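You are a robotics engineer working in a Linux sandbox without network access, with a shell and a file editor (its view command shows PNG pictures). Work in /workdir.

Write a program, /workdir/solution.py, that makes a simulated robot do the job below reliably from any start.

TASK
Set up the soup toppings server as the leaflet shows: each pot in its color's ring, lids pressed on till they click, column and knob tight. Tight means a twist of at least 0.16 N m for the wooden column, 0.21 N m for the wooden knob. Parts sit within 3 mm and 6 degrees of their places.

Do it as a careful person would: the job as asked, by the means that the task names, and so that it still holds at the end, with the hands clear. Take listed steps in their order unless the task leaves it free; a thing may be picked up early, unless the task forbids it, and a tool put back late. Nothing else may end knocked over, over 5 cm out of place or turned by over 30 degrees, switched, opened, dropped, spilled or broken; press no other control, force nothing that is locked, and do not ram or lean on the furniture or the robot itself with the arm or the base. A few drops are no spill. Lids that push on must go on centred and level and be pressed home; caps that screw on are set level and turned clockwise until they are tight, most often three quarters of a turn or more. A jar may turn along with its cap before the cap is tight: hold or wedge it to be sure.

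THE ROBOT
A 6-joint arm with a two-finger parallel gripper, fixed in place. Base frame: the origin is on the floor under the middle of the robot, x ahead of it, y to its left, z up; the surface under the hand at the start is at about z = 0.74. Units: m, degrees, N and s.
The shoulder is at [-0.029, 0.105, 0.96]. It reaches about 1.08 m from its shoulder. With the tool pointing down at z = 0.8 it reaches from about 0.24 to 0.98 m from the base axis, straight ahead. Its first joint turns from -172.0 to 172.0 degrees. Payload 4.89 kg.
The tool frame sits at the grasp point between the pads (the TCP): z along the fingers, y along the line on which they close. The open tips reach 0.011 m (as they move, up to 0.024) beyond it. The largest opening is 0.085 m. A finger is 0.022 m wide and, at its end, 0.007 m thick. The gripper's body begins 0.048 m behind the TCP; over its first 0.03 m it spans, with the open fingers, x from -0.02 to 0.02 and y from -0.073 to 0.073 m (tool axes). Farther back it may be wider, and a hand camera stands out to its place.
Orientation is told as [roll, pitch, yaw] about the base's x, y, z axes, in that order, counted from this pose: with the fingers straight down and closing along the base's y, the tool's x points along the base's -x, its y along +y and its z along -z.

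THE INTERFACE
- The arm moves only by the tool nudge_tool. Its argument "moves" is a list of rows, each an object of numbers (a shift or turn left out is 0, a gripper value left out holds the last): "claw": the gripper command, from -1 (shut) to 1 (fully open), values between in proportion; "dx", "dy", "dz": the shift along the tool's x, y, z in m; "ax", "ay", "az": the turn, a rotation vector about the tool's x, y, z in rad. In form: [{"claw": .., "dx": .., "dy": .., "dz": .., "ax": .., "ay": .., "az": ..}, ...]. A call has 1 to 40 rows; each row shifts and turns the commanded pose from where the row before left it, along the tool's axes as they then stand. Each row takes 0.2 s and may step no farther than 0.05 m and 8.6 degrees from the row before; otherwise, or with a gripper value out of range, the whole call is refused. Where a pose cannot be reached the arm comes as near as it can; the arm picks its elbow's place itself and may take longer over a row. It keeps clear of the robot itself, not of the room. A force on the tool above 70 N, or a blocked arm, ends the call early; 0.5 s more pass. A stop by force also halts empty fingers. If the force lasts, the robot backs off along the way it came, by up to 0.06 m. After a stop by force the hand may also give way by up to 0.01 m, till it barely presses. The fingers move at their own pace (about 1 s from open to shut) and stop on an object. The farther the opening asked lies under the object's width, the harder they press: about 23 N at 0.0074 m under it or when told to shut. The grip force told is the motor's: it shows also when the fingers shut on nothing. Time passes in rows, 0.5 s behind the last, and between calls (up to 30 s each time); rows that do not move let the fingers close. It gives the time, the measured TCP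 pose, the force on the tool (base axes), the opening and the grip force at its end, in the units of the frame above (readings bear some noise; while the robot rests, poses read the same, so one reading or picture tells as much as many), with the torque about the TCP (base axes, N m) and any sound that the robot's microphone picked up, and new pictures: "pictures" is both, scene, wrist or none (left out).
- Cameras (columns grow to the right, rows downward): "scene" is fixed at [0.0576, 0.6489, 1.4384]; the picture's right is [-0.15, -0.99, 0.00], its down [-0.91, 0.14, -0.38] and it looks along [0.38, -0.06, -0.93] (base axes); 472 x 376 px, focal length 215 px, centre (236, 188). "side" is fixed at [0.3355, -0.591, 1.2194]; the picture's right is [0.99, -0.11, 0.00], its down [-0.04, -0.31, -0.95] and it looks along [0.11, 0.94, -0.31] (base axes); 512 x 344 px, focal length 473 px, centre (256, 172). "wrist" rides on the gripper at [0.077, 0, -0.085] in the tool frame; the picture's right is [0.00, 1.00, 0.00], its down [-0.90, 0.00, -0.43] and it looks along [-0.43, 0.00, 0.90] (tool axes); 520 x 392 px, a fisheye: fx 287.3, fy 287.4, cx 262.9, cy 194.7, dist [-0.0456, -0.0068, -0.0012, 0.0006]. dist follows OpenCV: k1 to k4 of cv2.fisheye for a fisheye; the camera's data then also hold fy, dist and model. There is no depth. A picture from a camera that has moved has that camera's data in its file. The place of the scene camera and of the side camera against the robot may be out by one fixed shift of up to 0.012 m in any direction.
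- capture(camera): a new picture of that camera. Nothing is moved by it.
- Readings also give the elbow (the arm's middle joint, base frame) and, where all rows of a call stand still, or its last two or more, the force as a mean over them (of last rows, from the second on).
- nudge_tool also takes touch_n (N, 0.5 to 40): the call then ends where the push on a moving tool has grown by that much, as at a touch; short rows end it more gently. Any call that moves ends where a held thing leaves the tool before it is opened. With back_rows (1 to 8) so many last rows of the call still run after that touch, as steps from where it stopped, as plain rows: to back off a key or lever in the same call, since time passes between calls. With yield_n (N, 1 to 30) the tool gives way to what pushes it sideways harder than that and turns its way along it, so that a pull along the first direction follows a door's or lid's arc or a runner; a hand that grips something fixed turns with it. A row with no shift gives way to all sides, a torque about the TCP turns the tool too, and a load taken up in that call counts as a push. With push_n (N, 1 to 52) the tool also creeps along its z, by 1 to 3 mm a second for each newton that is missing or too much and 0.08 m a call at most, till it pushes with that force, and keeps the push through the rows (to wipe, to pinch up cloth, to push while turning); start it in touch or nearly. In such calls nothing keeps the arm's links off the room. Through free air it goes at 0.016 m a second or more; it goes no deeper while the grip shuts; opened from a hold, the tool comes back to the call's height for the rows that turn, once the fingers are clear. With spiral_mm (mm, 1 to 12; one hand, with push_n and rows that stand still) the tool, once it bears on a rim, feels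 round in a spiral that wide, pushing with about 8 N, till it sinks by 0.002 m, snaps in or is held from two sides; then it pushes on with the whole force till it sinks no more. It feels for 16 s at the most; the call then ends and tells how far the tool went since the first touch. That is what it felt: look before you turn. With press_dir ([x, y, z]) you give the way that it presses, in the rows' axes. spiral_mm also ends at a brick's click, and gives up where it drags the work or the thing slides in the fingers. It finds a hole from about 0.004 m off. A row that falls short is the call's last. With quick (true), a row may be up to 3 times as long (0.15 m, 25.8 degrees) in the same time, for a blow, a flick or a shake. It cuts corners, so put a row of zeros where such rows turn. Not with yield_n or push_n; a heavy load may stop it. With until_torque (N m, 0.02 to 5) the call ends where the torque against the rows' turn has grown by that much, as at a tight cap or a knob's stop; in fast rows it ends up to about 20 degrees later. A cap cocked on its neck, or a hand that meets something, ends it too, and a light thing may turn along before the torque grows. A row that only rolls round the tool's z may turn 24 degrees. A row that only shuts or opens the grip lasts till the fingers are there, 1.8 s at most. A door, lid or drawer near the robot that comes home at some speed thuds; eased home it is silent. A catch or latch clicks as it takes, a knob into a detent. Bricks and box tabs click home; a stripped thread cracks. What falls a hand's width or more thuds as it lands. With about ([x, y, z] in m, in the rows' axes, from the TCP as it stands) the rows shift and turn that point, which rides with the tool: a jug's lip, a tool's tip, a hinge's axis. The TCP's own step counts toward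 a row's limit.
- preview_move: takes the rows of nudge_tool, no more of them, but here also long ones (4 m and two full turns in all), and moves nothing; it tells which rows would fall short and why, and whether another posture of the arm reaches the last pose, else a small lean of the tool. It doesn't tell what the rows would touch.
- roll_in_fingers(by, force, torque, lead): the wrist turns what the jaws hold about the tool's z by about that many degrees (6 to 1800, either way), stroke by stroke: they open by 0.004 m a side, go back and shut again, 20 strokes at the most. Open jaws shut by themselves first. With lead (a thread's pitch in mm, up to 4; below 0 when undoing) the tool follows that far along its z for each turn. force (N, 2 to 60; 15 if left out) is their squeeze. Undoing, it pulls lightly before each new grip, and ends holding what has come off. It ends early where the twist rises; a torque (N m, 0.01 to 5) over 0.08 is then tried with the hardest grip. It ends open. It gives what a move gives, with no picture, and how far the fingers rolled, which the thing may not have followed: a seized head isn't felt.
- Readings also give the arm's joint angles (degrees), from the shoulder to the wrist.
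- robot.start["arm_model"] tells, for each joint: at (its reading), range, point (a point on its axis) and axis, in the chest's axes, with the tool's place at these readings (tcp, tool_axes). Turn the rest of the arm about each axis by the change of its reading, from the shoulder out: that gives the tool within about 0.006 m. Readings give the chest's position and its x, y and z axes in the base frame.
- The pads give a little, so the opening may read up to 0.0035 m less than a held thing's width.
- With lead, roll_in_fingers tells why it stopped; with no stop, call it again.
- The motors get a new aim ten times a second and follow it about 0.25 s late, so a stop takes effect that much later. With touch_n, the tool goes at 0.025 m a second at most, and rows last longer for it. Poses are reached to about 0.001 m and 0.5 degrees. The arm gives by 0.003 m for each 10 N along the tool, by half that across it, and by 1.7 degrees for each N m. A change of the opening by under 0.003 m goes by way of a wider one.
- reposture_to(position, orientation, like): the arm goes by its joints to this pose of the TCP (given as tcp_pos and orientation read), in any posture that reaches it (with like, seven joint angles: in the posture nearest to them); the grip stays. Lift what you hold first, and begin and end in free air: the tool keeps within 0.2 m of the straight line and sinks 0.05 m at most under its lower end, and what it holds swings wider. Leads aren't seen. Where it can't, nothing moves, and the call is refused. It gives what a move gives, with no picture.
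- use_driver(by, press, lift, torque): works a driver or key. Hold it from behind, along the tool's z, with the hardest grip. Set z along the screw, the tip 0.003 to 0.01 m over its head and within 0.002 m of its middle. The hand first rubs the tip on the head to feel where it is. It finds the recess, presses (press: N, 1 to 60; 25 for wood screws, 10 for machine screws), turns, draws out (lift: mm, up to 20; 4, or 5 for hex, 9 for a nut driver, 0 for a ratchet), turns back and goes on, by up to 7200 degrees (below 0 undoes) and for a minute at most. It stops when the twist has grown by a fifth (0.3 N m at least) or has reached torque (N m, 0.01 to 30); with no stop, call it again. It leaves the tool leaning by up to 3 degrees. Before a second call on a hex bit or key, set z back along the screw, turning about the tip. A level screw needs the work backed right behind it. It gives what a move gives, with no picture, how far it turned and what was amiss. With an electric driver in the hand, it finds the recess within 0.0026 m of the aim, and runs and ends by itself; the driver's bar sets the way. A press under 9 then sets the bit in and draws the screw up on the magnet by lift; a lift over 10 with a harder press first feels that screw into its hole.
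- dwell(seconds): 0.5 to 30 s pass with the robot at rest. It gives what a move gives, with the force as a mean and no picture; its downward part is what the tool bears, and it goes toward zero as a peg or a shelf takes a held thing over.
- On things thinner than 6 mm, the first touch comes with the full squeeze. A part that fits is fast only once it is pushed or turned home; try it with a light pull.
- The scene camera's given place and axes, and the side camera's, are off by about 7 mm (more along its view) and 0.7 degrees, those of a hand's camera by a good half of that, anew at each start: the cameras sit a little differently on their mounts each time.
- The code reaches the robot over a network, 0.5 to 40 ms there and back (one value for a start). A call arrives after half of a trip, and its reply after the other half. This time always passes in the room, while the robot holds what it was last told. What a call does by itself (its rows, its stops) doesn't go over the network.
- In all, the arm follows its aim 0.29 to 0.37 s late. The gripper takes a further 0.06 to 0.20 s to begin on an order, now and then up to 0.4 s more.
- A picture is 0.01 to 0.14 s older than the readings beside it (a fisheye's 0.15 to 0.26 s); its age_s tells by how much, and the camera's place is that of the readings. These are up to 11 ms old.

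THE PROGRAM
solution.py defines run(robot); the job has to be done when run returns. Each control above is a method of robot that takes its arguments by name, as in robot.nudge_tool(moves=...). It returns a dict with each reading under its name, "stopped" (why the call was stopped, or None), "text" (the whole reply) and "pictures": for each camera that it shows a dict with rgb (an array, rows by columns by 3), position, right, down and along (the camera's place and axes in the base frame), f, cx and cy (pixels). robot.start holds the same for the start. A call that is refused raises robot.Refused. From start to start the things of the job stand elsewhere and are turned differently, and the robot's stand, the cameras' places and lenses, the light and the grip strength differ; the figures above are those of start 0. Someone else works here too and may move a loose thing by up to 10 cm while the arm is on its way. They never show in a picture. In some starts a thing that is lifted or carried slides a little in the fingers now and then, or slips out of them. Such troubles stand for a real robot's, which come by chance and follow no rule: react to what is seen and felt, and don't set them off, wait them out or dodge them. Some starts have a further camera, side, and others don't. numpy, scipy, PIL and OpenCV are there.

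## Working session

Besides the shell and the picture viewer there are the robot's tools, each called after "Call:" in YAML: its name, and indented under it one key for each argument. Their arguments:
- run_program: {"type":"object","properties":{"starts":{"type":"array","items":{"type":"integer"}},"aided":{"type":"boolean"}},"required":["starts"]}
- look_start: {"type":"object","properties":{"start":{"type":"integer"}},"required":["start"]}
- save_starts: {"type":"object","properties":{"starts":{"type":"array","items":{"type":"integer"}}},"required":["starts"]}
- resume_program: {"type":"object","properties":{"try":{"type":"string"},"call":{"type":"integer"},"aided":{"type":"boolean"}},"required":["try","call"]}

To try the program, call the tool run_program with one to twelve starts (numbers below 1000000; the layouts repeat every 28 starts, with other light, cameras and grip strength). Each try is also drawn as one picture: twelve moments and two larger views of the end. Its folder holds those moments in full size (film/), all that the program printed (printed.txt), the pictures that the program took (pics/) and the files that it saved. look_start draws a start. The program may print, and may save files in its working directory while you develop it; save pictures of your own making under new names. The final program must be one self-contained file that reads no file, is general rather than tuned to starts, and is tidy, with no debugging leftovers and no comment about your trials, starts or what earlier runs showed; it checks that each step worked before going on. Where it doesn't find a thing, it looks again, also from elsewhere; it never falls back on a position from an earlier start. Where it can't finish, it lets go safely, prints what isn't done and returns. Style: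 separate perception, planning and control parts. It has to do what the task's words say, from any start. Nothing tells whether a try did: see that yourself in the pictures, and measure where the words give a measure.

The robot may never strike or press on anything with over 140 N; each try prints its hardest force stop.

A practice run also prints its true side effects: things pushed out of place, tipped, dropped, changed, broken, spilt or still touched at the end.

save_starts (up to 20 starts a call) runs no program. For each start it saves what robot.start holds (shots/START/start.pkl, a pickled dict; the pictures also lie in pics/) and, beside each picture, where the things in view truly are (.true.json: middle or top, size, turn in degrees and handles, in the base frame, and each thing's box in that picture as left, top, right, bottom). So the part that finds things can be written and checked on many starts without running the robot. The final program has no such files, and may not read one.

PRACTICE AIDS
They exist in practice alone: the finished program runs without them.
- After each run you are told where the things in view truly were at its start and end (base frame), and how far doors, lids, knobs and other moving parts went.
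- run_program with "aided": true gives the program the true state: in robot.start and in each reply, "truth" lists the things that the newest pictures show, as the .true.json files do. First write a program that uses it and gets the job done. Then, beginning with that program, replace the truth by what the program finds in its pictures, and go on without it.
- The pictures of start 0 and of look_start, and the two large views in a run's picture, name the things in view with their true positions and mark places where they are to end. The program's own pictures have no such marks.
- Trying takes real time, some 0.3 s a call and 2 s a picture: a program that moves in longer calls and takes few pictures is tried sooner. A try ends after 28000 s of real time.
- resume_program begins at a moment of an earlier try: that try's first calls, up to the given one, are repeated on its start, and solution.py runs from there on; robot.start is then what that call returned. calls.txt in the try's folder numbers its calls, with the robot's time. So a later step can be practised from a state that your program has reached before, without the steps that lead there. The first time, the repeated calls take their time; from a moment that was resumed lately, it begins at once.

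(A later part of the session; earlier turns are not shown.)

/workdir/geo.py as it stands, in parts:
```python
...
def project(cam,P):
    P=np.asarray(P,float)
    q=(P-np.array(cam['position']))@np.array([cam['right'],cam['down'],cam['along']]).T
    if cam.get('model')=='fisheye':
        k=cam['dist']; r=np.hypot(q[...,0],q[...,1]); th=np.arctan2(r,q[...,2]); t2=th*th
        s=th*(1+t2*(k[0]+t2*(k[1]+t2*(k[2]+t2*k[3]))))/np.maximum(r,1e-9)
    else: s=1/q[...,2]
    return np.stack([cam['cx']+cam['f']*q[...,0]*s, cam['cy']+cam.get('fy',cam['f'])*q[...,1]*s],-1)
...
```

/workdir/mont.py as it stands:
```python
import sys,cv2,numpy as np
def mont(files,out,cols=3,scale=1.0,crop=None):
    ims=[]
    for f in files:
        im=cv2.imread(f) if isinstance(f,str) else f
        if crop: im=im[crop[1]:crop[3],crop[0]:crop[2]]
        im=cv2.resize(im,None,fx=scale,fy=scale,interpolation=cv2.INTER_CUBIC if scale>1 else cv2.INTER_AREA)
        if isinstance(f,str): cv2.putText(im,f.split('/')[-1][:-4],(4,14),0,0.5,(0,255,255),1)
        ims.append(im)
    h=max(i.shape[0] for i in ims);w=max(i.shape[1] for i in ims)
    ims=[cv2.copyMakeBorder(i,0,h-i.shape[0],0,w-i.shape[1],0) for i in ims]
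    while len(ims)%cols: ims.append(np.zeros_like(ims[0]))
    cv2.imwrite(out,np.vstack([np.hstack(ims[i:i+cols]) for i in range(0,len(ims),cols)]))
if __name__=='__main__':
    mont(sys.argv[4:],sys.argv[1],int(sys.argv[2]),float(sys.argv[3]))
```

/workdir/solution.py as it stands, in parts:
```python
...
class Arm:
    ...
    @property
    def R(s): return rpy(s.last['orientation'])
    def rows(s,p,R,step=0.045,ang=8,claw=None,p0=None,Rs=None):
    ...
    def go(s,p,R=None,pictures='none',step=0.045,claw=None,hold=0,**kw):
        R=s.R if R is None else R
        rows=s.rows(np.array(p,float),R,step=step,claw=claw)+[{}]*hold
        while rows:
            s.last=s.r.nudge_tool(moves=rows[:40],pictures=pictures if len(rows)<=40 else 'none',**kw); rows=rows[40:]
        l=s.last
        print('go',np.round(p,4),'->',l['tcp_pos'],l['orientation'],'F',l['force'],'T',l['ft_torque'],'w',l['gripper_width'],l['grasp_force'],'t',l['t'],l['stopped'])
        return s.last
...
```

View /workdir/v/a.png

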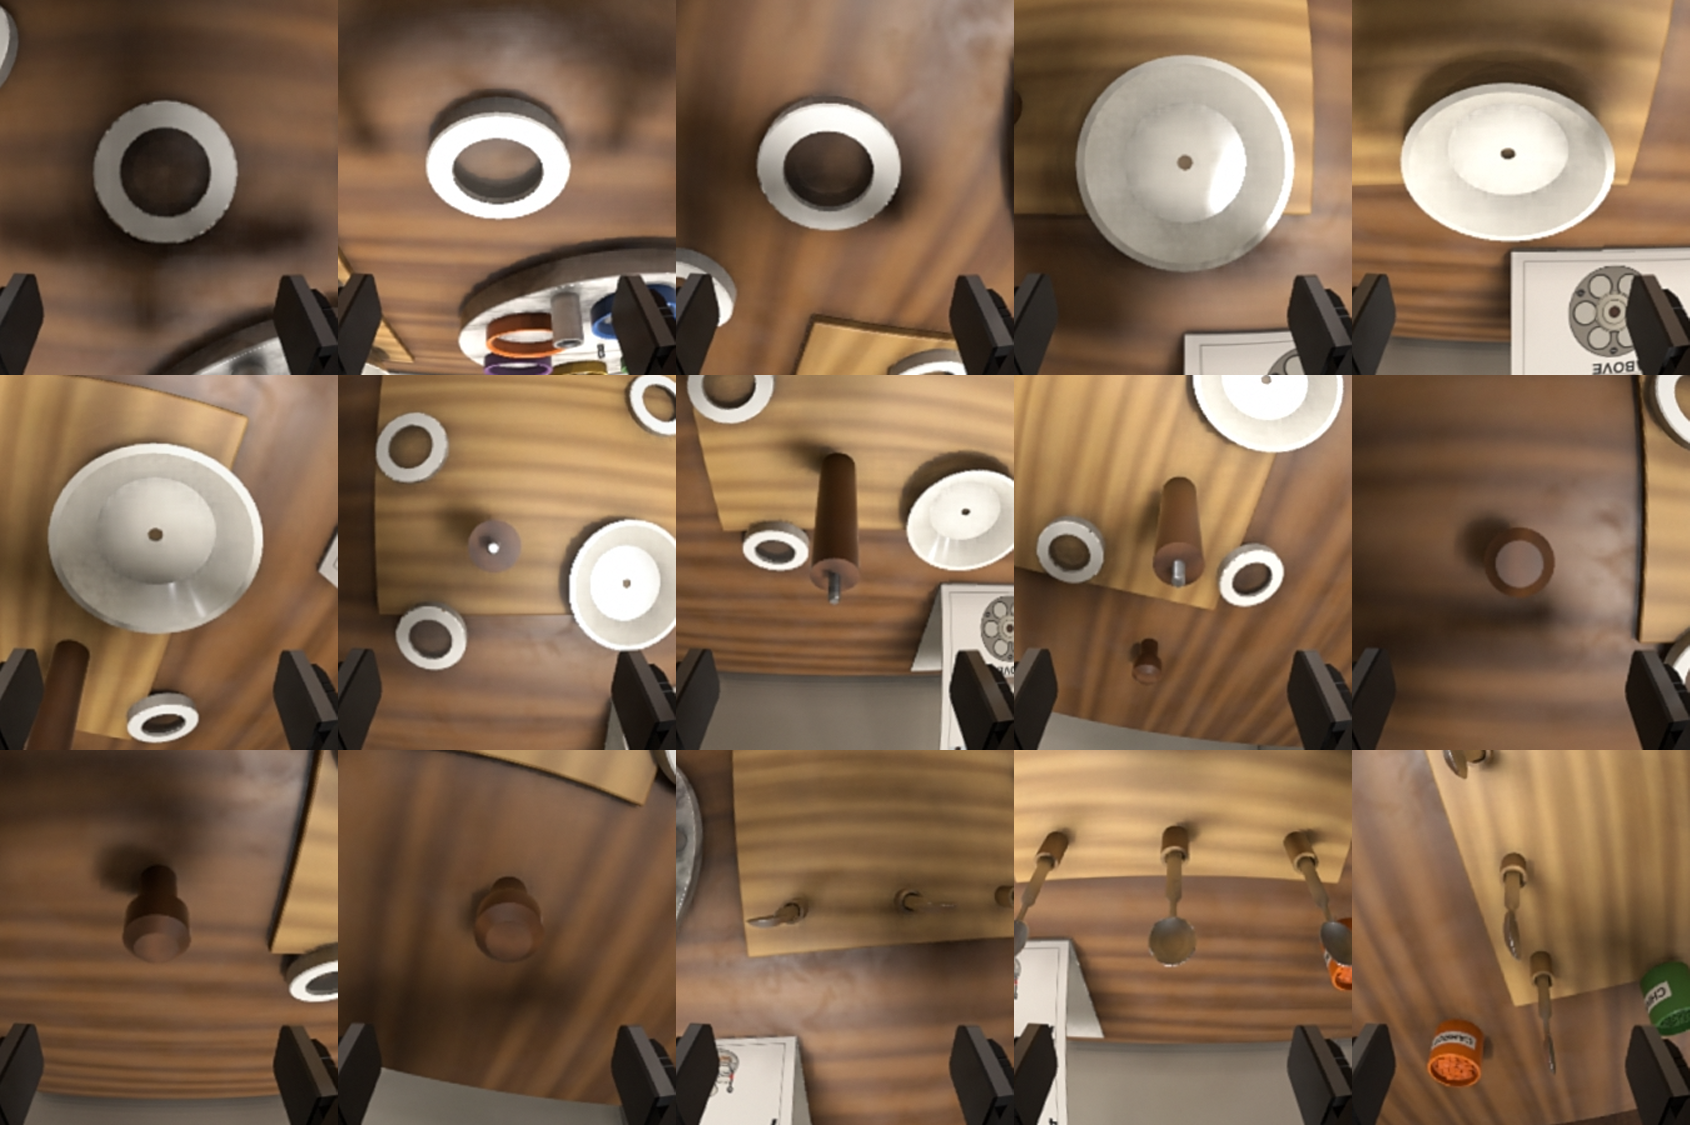

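View /workdir/v/b.png

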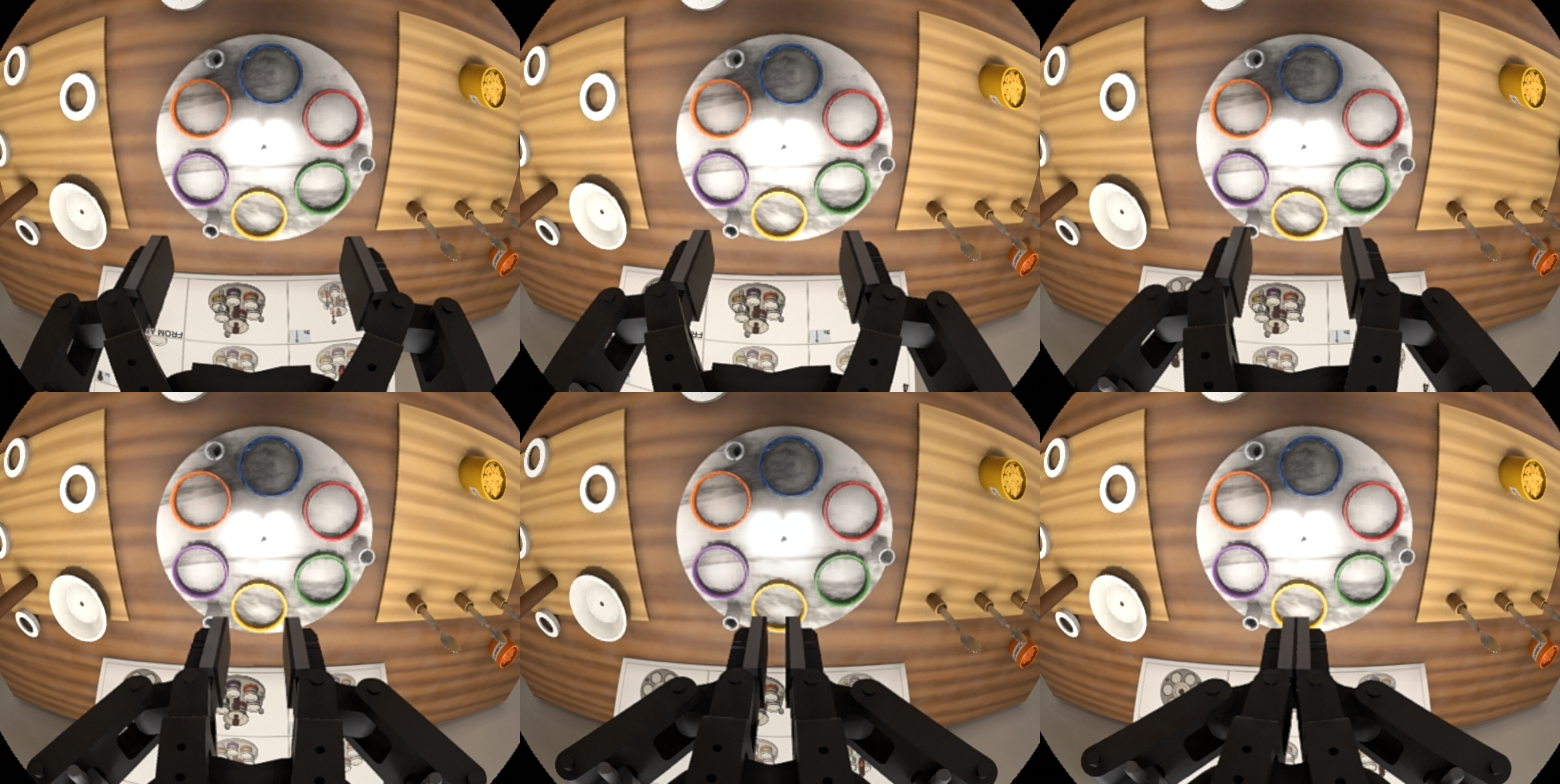

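```bash
cd /workdir; python3 -c "
from mont import *
import pickle,json
for s in range(28):
    t=json.load(open(f'shots/{s}/pics/000_scene.true.json'))['things']
    print(s,sorted({tuple(x['size']) for x in t}), end=' ') if s<2 else None
    if s==0: ref={tuple(x['size']) for x in t}
    if {tuple(x['size']) for x in t}!=ref: print('diff',s,{tuple(x['size']) for x in t}-ref)
mont([f'shots/{s}/pics/000_wrist.png' for s in range(1,28,1)][:20],'v/a.png',5,0.75)
L=pickle.load(open('runs/005_start0/log.pkl','rb'))
im=lambda i:L[i][1]['pictures']['wrist']['rgb'][:,:,::-1].copy()
mont([im(11),im(6)],'v/b.png',2,2.4,(90,0,430,340))
"
```

```text
0 [(0.023, 0.009, 0.115), (0.05, 0.05, 0.048), (0.059, 0.059, 0.012), (0.099, 0.097, 0.022), (0.226, 0.226, 0.05)] 1 [(0.023, 0.009, 0.115), (0.05, 0.05, 0.048), (0.059, 0.059, 0.012), (0.099, 0.097, 0.022), (0.226, 0.226, 0.05)] 
```

View /workdir/v/a.png

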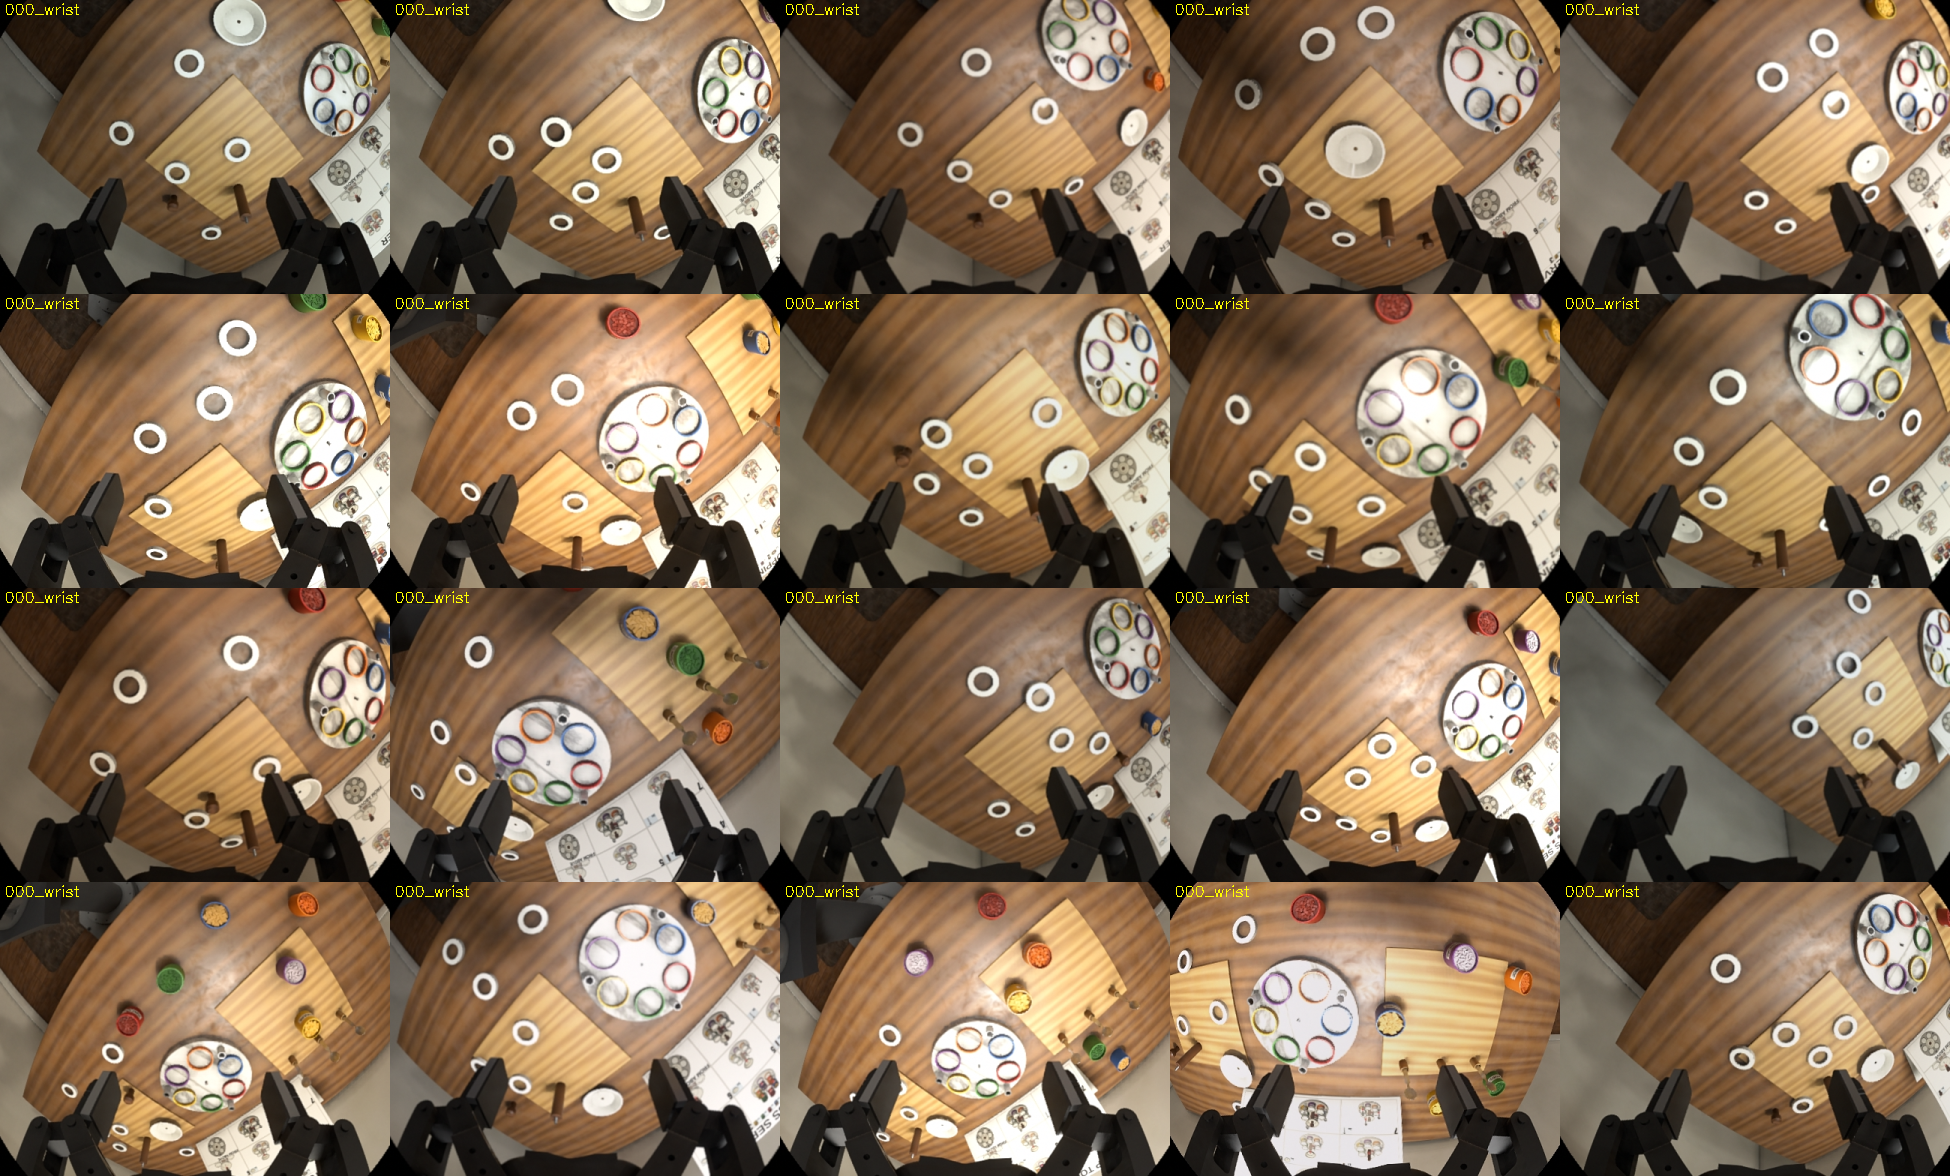

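View /workdir/v/b.png

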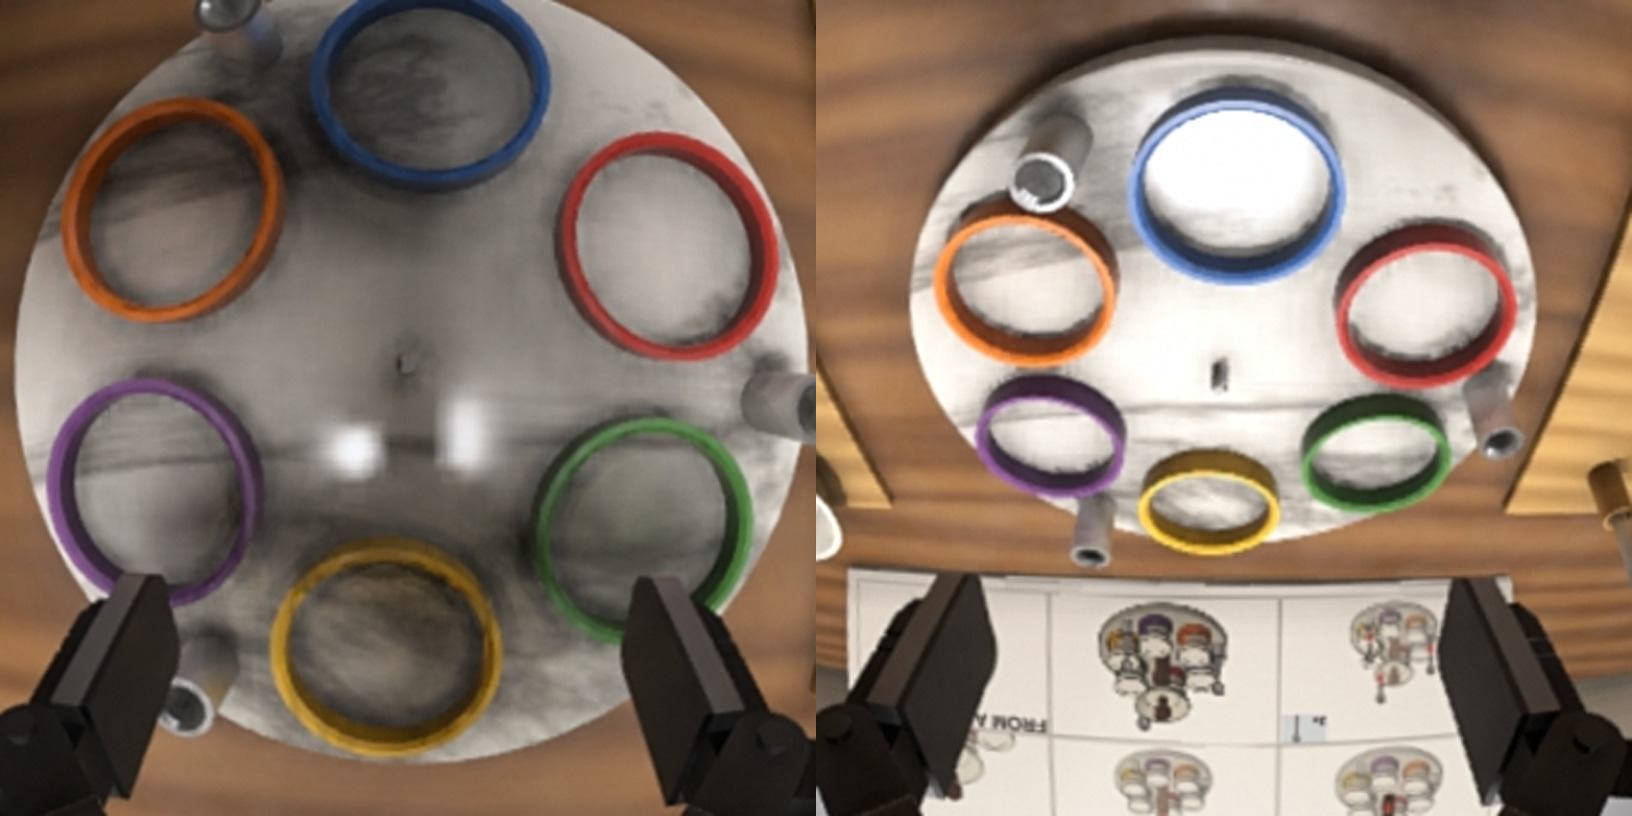

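```bash
mkdir -p /workdir/src; cd /workdir; cat > src/a_head.py <<'E'
"""Assembles the soup toppings server in the leaflet's order.

Parts of this file:
  geometry     poses and the shapes of the parts
  perception   finding and measuring the parts in the pictures
  planning     grasps, view points and clearances
  control      arm and gripper moves
  task         the assembly steps, each with its checks

Lengths are in metres, angles in degrees, poses are 4 x 4 matrices in the base frame.
"""
import itertools

import cv2
import numpy as np
from scipy import ndimage
from scipy.spatial.transform import Rotation

E
cat > src/b_geometry.py <<'E'

# ======================================================================================
# Geometry
# ======================================================================================

UP = np.array([0.0, 0.0, 1.0])


def unit(v):
    v = np.asarray(v, float)
    return v / np.maximum(np.linalg.norm(v, axis=-1, keepdims=True), 1e-12)


def wrap(angle, period=360.0):
    return (angle + period / 2) % period - period / 2


def heading(angle):
    return np.array([np.cos(np.radians(angle)), np.sin(np.radians(angle)), 0.0])


def bearing(v):
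    return float(np.degrees(np.arctan2(v[1], v[0])))


def angle_between(a, b):
    return float(np.degrees(np.arccos(np.clip(unit(a) @ unit(b), -1, 1))))


def frame(position=(0, 0, 0), axes=None):
    pose = np.eye(4)
    pose[:3, 3] = position
    if axes is not None:
        pose[:3, :3] = axes
    return pose


def shift(x=0.0, y=0.0, z=0.0):
    return frame((x, y, z))


def turn(axis, angle):
    return frame(axes=Rotation.from_euler(axis, angle, degrees=True).as_matrix())


def swing(a, b):
    """The smallest rotation matrix that takes direction a to direction b."""
    return Rotation.from_rotvec(unit(np.cross(a, b)) * np.radians(angle_between(a, b))).as_matrix()


def inverse(pose):
    return frame(-pose[:3, :3].T @ pose[:3, 3], pose[:3, :3].T)


def apply(pose, points):
    return np.asarray(points, float) @ pose[:3, :3].T + pose[:3, 3]


def place_of(pose):
    return pose[:3, 3].copy()


def tilt_of(pose):
    return angle_between(pose[:3, 2], UP)


def yaw_of(pose):
    return bearing(pose[:3, 0])


def moved(pose, offset):
    """The pose shifted along the base's axes."""
    return frame(pose[:3, 3] + offset, pose[:3, :3])


def flat_distance(a, b):
    return float(np.hypot(*(np.asarray(a)[:2] - np.asarray(b)[:2])))


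class Shape:
    """A solid of revolution, given by its outline (radius, height) in millimetres.

    rims are the outline's corners that show as circles; sides are the outline's
    segments that show as silhouettes. Both default to all of them.
    """

    CELL = 0.00025

    def __init__(self, outline, rims=None, sides=None):
        self.outline = np.array(outline, float) / 1000
        count = len(outline)
        self.rims = [i for i in range(count) if outline[i][0] > 0] if rims is None else rims
        rising = [i for i in range(count - 1) if outline[i + 1][1] > outline[i][1] and outline[i][0] > 0]
        self.sides = rising if sides is None else sides
        self.radius, self.height = self.outline.max(axis=0)
        self.foot = self.outline[:, 1].min()
        cells = (self.outline - (0, self.foot)) / self.CELL
        self.section = np.zeros(np.ceil(cells.max(axis=0))[::-1].astype(int) + 2, np.uint8)
        cv2.fillPoly(self.section, [np.round(cells * 16).astype(np.int32)], 1, shift=4)

    def contains(self, points):
        r = np.round(np.hypot(points[..., 0], points[..., 1]) / self.CELL).astype(int)
        h = np.round((points[..., 2] - self.foot) / self.CELL).astype(int)
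        rows, cols = self.section.shape
        return (h >= 0) & (self.section[np.clip(h, 0, rows - 1), np.minimum(r, cols - 1)] > 0)

    def hides(self, points, eye):
        """Which points the solid hides from the eye (all in the solid's own frame)."""
        rays = unit(eye - points)
        middle = np.array([0, 0, (self.height + self.foot) / 2])
        reach = np.hypot(self.radius, self.height - middle[2])
        along = np.sum((middle - points) * rays, axis=1)
        half = np.sqrt(np.maximum(reach ** 2 - np.sum((middle - points) ** 2, axis=1) + along ** 2, 0))
        near = (half > 0) & (along + half > 0)
        start = np.maximum(along - half, 0)[near, None]
        steps = start + ((along + half)[near, None] - start) * np.linspace(0, 1, 48) ** 1.4
        hidden = np.zeros(len(points), bool)
        hidden[near] = self.contains(points[near, None] + steps[..., None] * rays[near, None]).any(axis=1)
        return hidden

    def edges(self, eye, spacing):
        """Points on the edges as seen from the eye, with their tangents and outward directions."""
        found = []
        for i in self.rims:
            r, h = self.outline[i]
            a = np.linspace(0, 2 * np.pi, max(12, int(2 * np.pi * r / spacing)), endpoint=False)
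            radial = np.c_[np.cos(a), np.sin(a), 0 * a]
            before = unit(self.outline[i] - self.outline[i - 1])
            after = unit(self.outline[(i + 1) % len(self.outline)] - self.outline[i])
            out_h, out_r = unit(before + after) * (-1, 1)
            found.append((r * radial + h * UP, np.cross(UP, radial), out_r * radial + out_h * UP))
        for i in self.sides:
            (r0, h0), (r1, h1) = self.outline[i], self.outline[i + 1]
            slope = (r1 - r0) / (h1 - h0)
            cosine = (r0 + slope * (eye[2] - h0)) / max(np.hypot(eye[0], eye[1]), 1e-9)
            count = int(np.hypot(r1 - r0, h1 - h0) / spacing)
            if abs(cosine) > 0.95 or count < 1:
                continue
            h = h0 + (h1 - h0) * (np.arange(count)[:, None] + 0.5) / count
            for sign in (-1, 1):
                radial = heading(bearing(eye) + sign * np.degrees(np.arccos(cosine)))
                ones = np.ones((count, 1))
                found.append(((r0 + slope * (h - h0)) * radial + h * UP,
                              ones * unit(slope * radial + UP), ones * unit(radial - slope * UP)))
        return [np.concatenate(column) for column in zip(*found)]

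E
cat > src/d_camera.py <<'E'

# ======================================================================================
# Perception: cameras and edge fitting
# ======================================================================================

class View:
    """One picture with its camera. For the hand camera, mount corrects the camera's given pose."""

    def __init__(self, picture, tool=None, opening=None, mount=None):
        self.rgb = np.asarray(picture["rgb"])
        self.image = cv2.GaussianBlur(self.rgb.astype(np.float32), (0, 0), 0.6)
        axes = np.array([picture["right"], picture["down"], picture["along"]], float).T
        self.given = frame(picture["position"], Rotation.from_matrix(axes).as_matrix())
        self.mount = np.eye(4) if mount is None else mount
        self.focal = np.array([picture["f"], picture.get("fy", picture["f"])], float)
        self.centre = np.array([picture["cx"], picture["cy"]], float)
        self.dist = picture["dist"] if picture.get("model") == "fisheye" else None
        self.tool, self.opening = tool, opening

    @property
    def pose(self):
        return self.given @ self.mount

    @property
    def eye(self):
        return place_of(self.pose)

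    def _bend(self, theta):
        square = theta * theta
        k = self.dist
        return 1 + square * (k[0] + square * (k[1] + square * (k[2] + square * k[3])))

    def project(self, points):
        q = apply(inverse(self.pose), points)
        if self.dist is None:
            scale = 1 / np.maximum(q[..., 2], 1e-3)
        else:
            r = np.maximum(np.hypot(q[..., 0], q[..., 1]), 1e-9)
            theta = np.minimum(np.arctan2(r, q[..., 2]), 1.6)
            scale = theta * self._bend(theta) / r
        return self.centre + self.focal * q[..., :2] * scale[..., None]

    def rays(self, pixels):
        xy = (np.asarray(pixels, float) - self.centre) / self.focal
        if self.dist is None:
            depth = np.ones(xy.shape[:-1])
        else:
            bent = np.maximum(np.linalg.norm(xy, axis=-1), 1e-9)
            theta = bent
            for _ in range(8):
                theta = bent / self._bend(theta)
            depth = bent / np.tan(theta)
        return unit(np.concatenate([xy, depth[..., None]], axis=-1)) @ self.pose[:3, :3].T

    def on_level(self, pixels, z):
        """Where the pixels' rays meet the level plane at height z."""
        rays = self.rays(pixels)
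        return self.eye + rays * ((z - self.eye[2]) / np.minimum(rays[..., 2:], -1e-3))

    def in_picture(self, pixels, margin=4):
        rows, cols = self.rgb.shape[:2]
        inside = ((pixels >= margin) & (pixels <= (cols - 1 - margin, rows - 1 - margin))).all(axis=-1)
        if self.dist is not None:
            inside &= np.linalg.norm(pixels - self.centre, axis=-1) < 0.98 * self.focal[0] - margin
        return inside

    def behind_gripper(self, points):
        """Which points the gripper hides."""
        hidden = np.zeros(points.shape[:-1], bool)
        if self.tool is None:
            return hidden
        to_tool = inverse(self.tool)
        eye = apply(to_tool, self.eye)
        spans = apply(to_tool, points) - eye
        spans = np.where(np.abs(spans) < 1e-9, 1e-9, spans)
        for low, high in gripper_boxes(self.opening):
            a, b = (low - eye) / spans, (high - eye) / spans
            enter, leave = np.minimum(a, b).max(axis=-1), np.maximum(a, b).min(axis=-1)
            hidden |= (enter < leave) & (enter < 1) & (leave > 0)
        return hidden

    def shows(self, points, margin=4):
        return self.in_picture(self.project(points), margin) & ~self.behind_gripper(points)

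    def sample(self, pixels, image=None):
        """The picture's values at any array of pixel positions."""
        image = self.image if image is None else image
        flat = pixels.reshape(-1, 2).astype(np.float32)
        grid = np.zeros((len(flat) // 1024 + 1, 1024, 2), np.float32)
        grid.reshape(-1, 2)[:len(flat)] = flat
        values = cv2.remap(image, grid, None, cv2.INTER_LINEAR, borderMode=cv2.BORDER_REPLICATE)
        return values.reshape((-1,) + image.shape[2:])[:len(flat)].reshape(pixels.shape[:-1] + image.shape[2:])


def visible_edges(body, pose, view, others=(), spacing=0.002):
    """The edge points of a body (shapes with their poses in it) that the view shows, with tangents."""
    solids = [(shape, pose @ local) for shape, local in body]
    points, tangents, outward = [], [], []
    for shape, where in solids:
        if shape.rims or shape.sides:
            p, t, n = shape.edges(apply(inverse(where), view.eye), spacing)
            points.append(apply(where, p))
            tangents.append(t @ where[:3, :3].T)
            outward.append(n @ where[:3, :3].T)
    points, tangents, outward = map(np.concatenate, (points, tangents, outward))
    keep = view.shows(points)
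    lifted = points + 0.0005 * outward
    for shape, where in solids + list(others):
        back = inverse(where)
        keep[keep] = ~shape.hides(apply(back, lifted[keep]), apply(back, view.eye))
    return points[keep], tangents[keep]


class EdgeProbe:
    """The colour edges that cross the normals of a body's projected outline in one view."""

    STEP = 0.5

    def __init__(self, view, points, tangents, reach, contrast):
        self.view, self.points = view, points
        pixels = view.project(points)
        along = unit(view.project(points + 1e-4 * tangents) - pixels)
        normals = along[:, ::-1] * (1, -1)
        # Pixels that an edge moves along its normal for each metre that its point moves.
        self.gain = np.stack([np.sum((view.project(points + 1e-4 * axis) - pixels) * normals, axis=1)
                              for axis in np.eye(3)], axis=1) / 1e-4
        self.steps = np.arange(-reach, reach + self.STEP / 2, self.STEP)
        wide = np.arange(-reach - 1, reach + 1 + self.STEP / 2, self.STEP)
        line = pixels[:, None] + wide[None, :, None] * normals[:, None]
        left, middle, right = (view.sample(line + side * along[:, None]) for side in (-1.2, 0, 1.2))
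        mean = (left + middle + right) / 3
        light = np.sqrt(np.clip(mean[:, 1:-1].mean(axis=2), 30, None) / 120)
        across = np.linalg.norm(mean[:, 2:] - mean[:, :-2], axis=2) / light
        askew = np.linalg.norm(right - left, axis=2)[:, 1:-1] / 2.4 / light
        a, b, c = across[:, :-2], across[:, 1:-1], across[:, 2:]
        peak = (b >= a) & (b > c)
        self.offsets = self.steps + self.STEP * np.where(peak, (a - c) / np.minimum(a - 2 * b + c, -1e-6) / 2, 0)
        clear = np.maximum(b - 1.5 * askew[:, 1:-1], 0)
        self.strength = np.where(peak, clear ** 2 / (clear ** 2 + contrast ** 2), 0)
        self.strength *= np.sqrt(b / np.maximum(b.max(axis=1, keepdims=True), 1e-6)) * 0.5 + 0.5

    def pull(self, offsets, blur):
        """Toward which offset each point is drawn from its present one, and how firmly."""
        weights = self.strength * np.exp(-0.5 * ((self.offsets - offsets[:, None]) / blur) ** 2)
        total = weights.sum(axis=1)
        return (weights * self.offsets).sum(axis=1) / (total + 1e-9), total / (total + 0.25)

    def support(self, offsets, blur):
        """The mean edge strength for each row of candidate offsets."""
        kernel = np.exp(-0.5 * ((self.offsets[:, None] - self.steps[None, :, None]) / blur) ** 2)
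        table = (kernel * self.strength[:, None]).max(axis=2)
        index = np.round((offsets - self.steps[0]) / self.STEP).astype(int)
        inside = (index >= 0) & (index < len(self.steps))
        return (table[np.arange(len(table)), np.clip(index, 0, len(self.steps) - 1)] * inside).sum(axis=-1)


def nudged(pose, change):
    """The pose shifted by change[:3] and turned about its origin by the rotation vector change[3:]."""
    return frame(place_of(pose) + change[:3], Rotation.from_rotvec(change[3:]).as_matrix() @ pose[:3, :3])


def edge_probes(body, pose, views, reach, others=(), contrast=10.0, spacing=0.002):
    probes = []
    for view in views:
        points, tangents = visible_edges(body, pose, view, others, spacing)
        if len(points) > 3:
            probes.append(EdgeProbe(view, points, tangents, reach, contrast))
    return probes


def edge_score(body, pose, views, **options):
    """The share of the body's outline that lies on edges of the pictures."""
    probes = edge_probes(body, pose, views, 3, **options)
    total = sum(len(p.points) for p in probes)
    return sum(p.support(np.zeros(len(p.points)), 0.9) for p in probes) / max(total, 30)


def fit_edges(body, pose, views, spread, blurs=(2.5, 1.5, 1.0, 0.7), mount_spread=None, prior=None, **options):
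    """Moves the body onto the pictures' edges; returns its pose.

    spread is how far the pose may be from the prior: x, y, z in metres, then the turns about them
    in degrees. With mount_spread (metres, degrees) the views' camera mount is fitted too.
    """
    sigma = np.r_[spread[:3], np.radians(spread[3:])]
    if mount_spread is not None:
        sigma = np.r_[sigma, [mount_spread[0]] * 3, [np.radians(mount_spread[1])] * 3]
    stiffness = 1 / np.maximum(sigma, 1e-7) ** 2
    prior = pose if prior is None else prior
    for blur in blurs:
        probes = edge_probes(body, pose, views, np.ceil(2.5 * blur + 1), **options)
        if not probes:
            break
        jacobians = []
        for p in probes:
            columns = [p.gain, np.cross(p.points - place_of(pose), p.gain)]
            if mount_spread is not None:
                axes = p.view.given[:3, :3]
                columns += [-p.gain @ axes, -np.cross(p.points - p.view.eye, p.gain) @ axes]
            jacobians.append(np.hstack(columns))
        away = np.r_[place_of(pose) - place_of(prior), Rotation.from_matrix(pose[:3, :3] @ prior[:3, :3].T).as_rotvec()]
        if mount_spread is not None:
            mount = views[0].mount
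            away = np.r_[away, place_of(mount), Rotation.from_matrix(mount[:3, :3]).as_rotvec()]
        change = np.zeros(len(sigma))
        for _ in range(10):
            normal, right = np.diag(stiffness), -stiffness * away
            for p, jacobian in zip(probes, jacobians):
                target, weight = p.pull(jacobian @ change, blur)
                weighted = jacobian.T * weight / (2.0 + blur ** 2)
                normal, right = normal + weighted @ jacobian, right + weighted @ target
            change = np.linalg.solve(normal, right)
        pose = nudged(pose, change[:6])
        if mount_spread is not None:
            mount = nudged(views[0].mount, change[6:])
            for view in views:
                view.mount = mount
    return pose


def slide_search(body, pose, views, span, step=0.001, axes=np.eye(3)[:2], blur=1.2, **options):
    """The body's pose after the best shift along the given axes, each by up to span."""
    nearest = min(np.linalg.norm(view.eye - place_of(pose)) / view.focal[0] for view in views)
    probes = edge_probes(body, pose, views, np.ceil(1.5 * span / nearest + 2), **options)
    ticks = np.arange(-span, span + step / 2, step)
    shifts = np.array(list(itertools.product(ticks, repeat=len(axes)))) @ axes
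    if not probes:
        return pose
    score = sum(p.support(shifts @ p.gain.T, blur) for p in probes)
    return moved(pose, shifts[np.argmax(score)])

E
cat > src/c_parts.py <<'E'

def tube(inner, outer, height, **options):
    return Shape([(inner, 0), (outer, 0), (outer, height), (inner, height)], **options)


def fingertip_reach(opening):
    """How far the fingertips stand beyond the TCP; they advance as the linkage closes."""
    return float(np.interp(opening, [0, 0.017, 0.034, 0.051, 0.068, 0.085], [0.0245, 0.0243, 0.023, 0.0205, 0.0165, 0.011]))


def gripper_boxes(opening):
    """Boxes (low corner, high corner) in the tool frame that cover the gripper."""
    half, tip = opening / 2, fingertip_reach(opening)
    boxes = [((-0.038, -0.05, -0.14), (0.038, 0.05, -0.078)), ((-0.021, -0.075, -0.09), (0.021, 0.075, -0.05))]
    for y0, y1, x, z0, z1 in ((half - 0.001, half + 0.009, 0.012, tip - 0.04, tip + 0.001),
                              (half, half + 0.016, 0.012, tip - 0.04, tip - 0.012),
                              (half / 2, half + 0.036, 0.021, -0.06, tip - 0.038)):
        boxes += [((-x, y0, z0), (x, y1, z1)), ((-x, -y1, z0), (x, -y0, z1))]
    return np.array(boxes)

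E
cat > build.sh <<'E'
#!/bin/bash
cd /workdir; cat src/[a-z]_*.py > solution.py; cp solution.py sol.py
E
chmod +x build.sh; ./build.sh
cat > dev.py <<'E'
from sol import *
import pickle, json, glob
from mont import mont
R0=np.diag([-1.,1,-1])
def toolpose(r): return frame(r['tcp_pos'],Rotation.from_euler('xyz',r['orientation'],degrees=True).as_matrix()@R0)
def mkview(r,mount=None): return View(r['pictures']['wrist'],toolpose(r),r['gripper_width'],mount)
def overlay(view,items,scale=3,size=None,others=(),centre=None):
    im=cv2.resize(view.rgb[:,:,::-1],None,fx=scale,fy=scale,interpolation=cv2.INTER_CUBIC)
    allp=[]
    for body,pose in items:
        p,_=visible_edges(body,pose,view,others,0.002)
        uv=(view.project(p)+0.5)*scale-0.5; allp.append(uv)
        for u in uv: cv2.circle(im,(int(u[0]*16),int(u[1]*16)),10,(255,255,0),-1,cv2.LINE_AA,4)
    if size:
        allp=np.concatenate(allp)
        c=(allp.min(0)+allp.max(0))/2 if len(allp) else (view.project(place_of(items[0][1]))*scale)
        if centre is not None: c=view.project(np.array(centre,float))*scale
        M=np.float32([[1,0,int(size/2-c[0])],[0,1,int(size/2-c[1])]])
        im=cv2.warpAffine(im,M,(size,size))
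    return im
def fit_dims(make,x0,views,sig,blurs=(2,1.5,1,0.7,0.7),**kw):
    """make(x)->(body,pose). dims through numeric derivative of unfiltered edge points"""
    x=np.array(x0,float);sig=np.array(sig,float)
    for blur in blurs:
        N=np.diag(1/sig**2);data=[]
        body,pose=make(x)
        for v in views:
            p,t=visible_edges(body,pose,v,(),0.0015)
            if len(p)<4: continue
            pr=EdgeProbe(v,p,t,np.ceil(2.5*blur+1),kw.get('contrast',10))
            def allpts(b,po):
                return np.concatenate([apply(po@l,s.edges(apply(inverse(po@l),v.eye),0.0015)[0]) for s,l in b if s.rims or s.sides])
            from scipy.spatial import cKDTree
            J=[]
            for i in range(len(x)):
                y=x.copy();y[i]+=1e-3;q=allpts(*make(y));_,j=cKDTree(q).query(p)
                J.append(np.clip(np.sum((q[j]-p)*pr.gain,1)/1e-3,-10,10))
            data.append((pr,np.array(J).T))
        ch=np.zeros(len(x))
        for _ in range(15):
            A=N.copy();b=-(x-x0)/sig**2
            for pr,J in data:
                t,w=pr.pull(J@ch,blur);A+=(J.T*w)@J/2;b+=(J.T*w)@t/2
            ch=np.linalg.solve(A,b)
        x=x+ch
    return x,np.sqrt(np.diag(np.linalg.inv(A)))
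E
cat > /tmp/c.py <<'E'
from dev import *
L=pickle.load(open('runs/005_start0/log.pkl','rb'))
V=[mkview(r) for n,r in L if n=='server']
print(inverse(V[0].tool)@V[0].given); print(inverse(V[5].tool)@V[5].given)
def make(x):
    X,Y,Z,yaw,rr,ri,ro,h,R,sr,so,si,sh=x
    body=[(tube(ri,ro,h),turn('z',60*k)@shift(rr/1000)) for k in range(6)]
    body+=[(Shape([(0,-18),(R,-18),(R,0),(0,0)],rims=[2],sides=[]),np.eye(4))]
    body+=[(tube(si,so,sh,rims=[2,3]),turn('z',90+120*k)@shift(sr/1000)) for k in range(3)]
    return body,shift(X/1000,Y/1000,Z/1000)@turn('z',yaw)
x=np.array([419,557,758,41,73,26.5,29.5,10,113,98,8,5.5,30.])
for it in range(4):
    body,pose=make(x)
    pose=fit_edges(body,pose,V,[.005,.005,.005,0,0,5],(6,4,2.5,1.5,1) if it==0 else (1.5,1,.7),mount_spread=(0.004,0.5))
    x[:3]=place_of(pose)*1000;x[3]=yaw_of(pose)
    x,s=fit_dims(make,x,V,[3]*13)
    m=V[0].mount
    print(np.round(x,2),np.round(place_of(m)*1000,2),np.round(Rotation.from_matrix(m[:3,:3]).as_rotvec(degrees=True),2))
body,pose=make(x)
for v in V:
    q=fit_edges(body,pose,[v],[.005,.005,.005,0,0,5],(1.5,1,.7))
    print(np.round((place_of(q)-place_of(pose))*1000,2),round(yaw_of(q)-yaw_of(pose),2),round(edge_score(body,pose,[v]),2),round(edge_score(body,q,[v]),2))
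pickle.dump(V[0].mount,open('/tmp/mount0.pkl','wb'))
mont([overlay(V[i],[(body,pose)],2.6,800) for i in (6,10)],'v/a.png',2)
E
time PYTHONPATH=. python3 /tmp/c.py
```

```text
Traceback (most recent call last):
  File "/tmp/c.py", line 1, in <module>
    from dev import *
  File "/workdir/dev.py", line 1, in <module>
    from sol import *
  File "/workdir/sol.py", line 14, in <module>
    import cv2
ModuleNotFoundError: No module named 'cv2'

real	0m0.132s
user	0m0.096s
sys	0m0.019s
```

View /workdir/v/a.png

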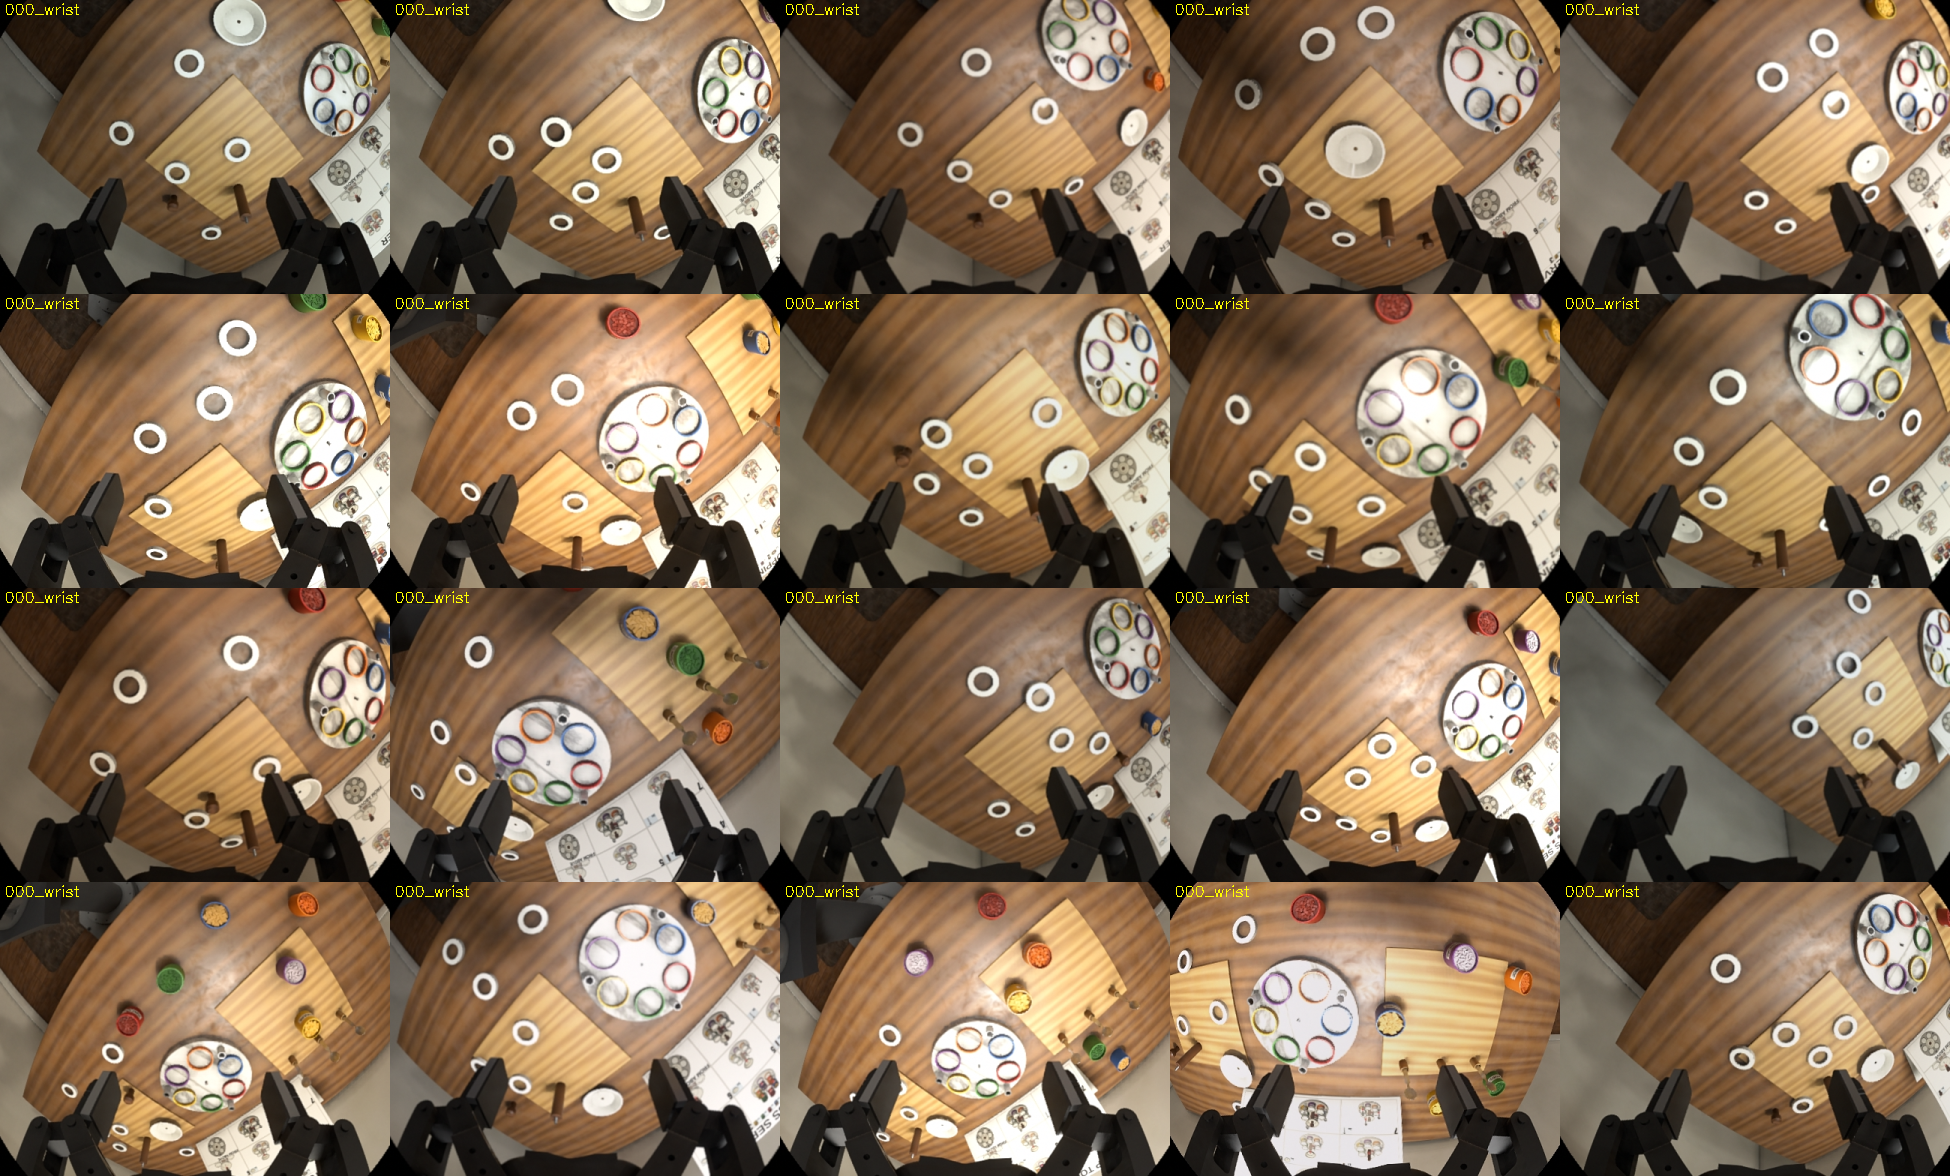

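```bash
cd /workdir; time python3 - < /tmp/c.py
```

```text
[[-3.30725357e-04 -9.02754394e-01 -4.30156245e-01  7.68688968e-02]
 [ 9.99999939e-01 -2.49326527e-04 -2.45596153e-04  9.17451087e-05]
 [ 1.14463644e-04 -4.30156299e-01  9.02754421e-01 -8.44659357e-02]
 [ 0.00000000e+00  0.00000000e+00  0.00000000e+00  1.00000000e+00]]
[[ 4.83534627e-04 -9.02252971e-01 -4.31206845e-01  7.66045005e-02]
 [ 9.99999882e-01  4.18637095e-04  2.45399646e-04  1.56675981e-04]
 [-4.08933786e-05 -4.31206913e-01  9.02253067e-01 -8.39418606e-02]
 [ 0.00000000e+00  0.00000000e+00  0.00000000e+00  1.00000000e+00]]
[419.18 556.85 761.12  40.82  73.32  26.5   25.84  10.77 113.12  98.42
   8.57   6.2   28.94] [ 2.78  0.51 -2.88] [-0.42  0.14 -0.17]
[419.1  556.84 760.94  40.89  73.32  26.5   25.84  10.77 113.14  98.33
   8.55   6.2   29.2 ] [ 2.97  0.81 -2.74] [-0.34  0.11 -0.23]
[419.1  556.85 760.92  40.89  73.32  26.5   25.84  10.77 113.13  98.3
   8.55   6.19  29.23] [ 2.96  0.9  -2.69] [-0.32  0.11 -0.24]
[419.1  556.85 760.92  40.89  73.32  26.5   25.84  10.77 113.11  98.28
   8.55   6.19  29.23] [ 2.97  0.92 -2.65] [-0.31  0.11 -0.24]
[ 0.08 -0.09 -0.05] 0.01 0.81 0.81
[ 0.14 -0.08 -0.33] -0.02 0.75 0.76
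[-0.17  0.09 -0.2 ] 0.0 0.74 0.75
[ 0.01 -0.1  -0.09] 0.01 0.76 0.76
[-0.19  0.11  0.25] -0.09 0.68 0.69
[ 0.01  0.12 -0.21] 0.01 0.75 0.76
[-0.2  -0.26  0.35] -0.06 0.68 0.7
[0.11 0.12 0.28] -0.03 0.79 0.81
[ 0.03  0.13 -0.19] 0.04 0.75 0.75
[ 0.09 -0.14 -0.08] -0.0 0.76 0.77
[-0.09 -0.18  0.1 ] 0.08 0.68 0.7
[0.   0.21 0.22] 0.0 0.73 0.75
real	1m22.036s
user	1m20.964s
sys	0m0.683s
```

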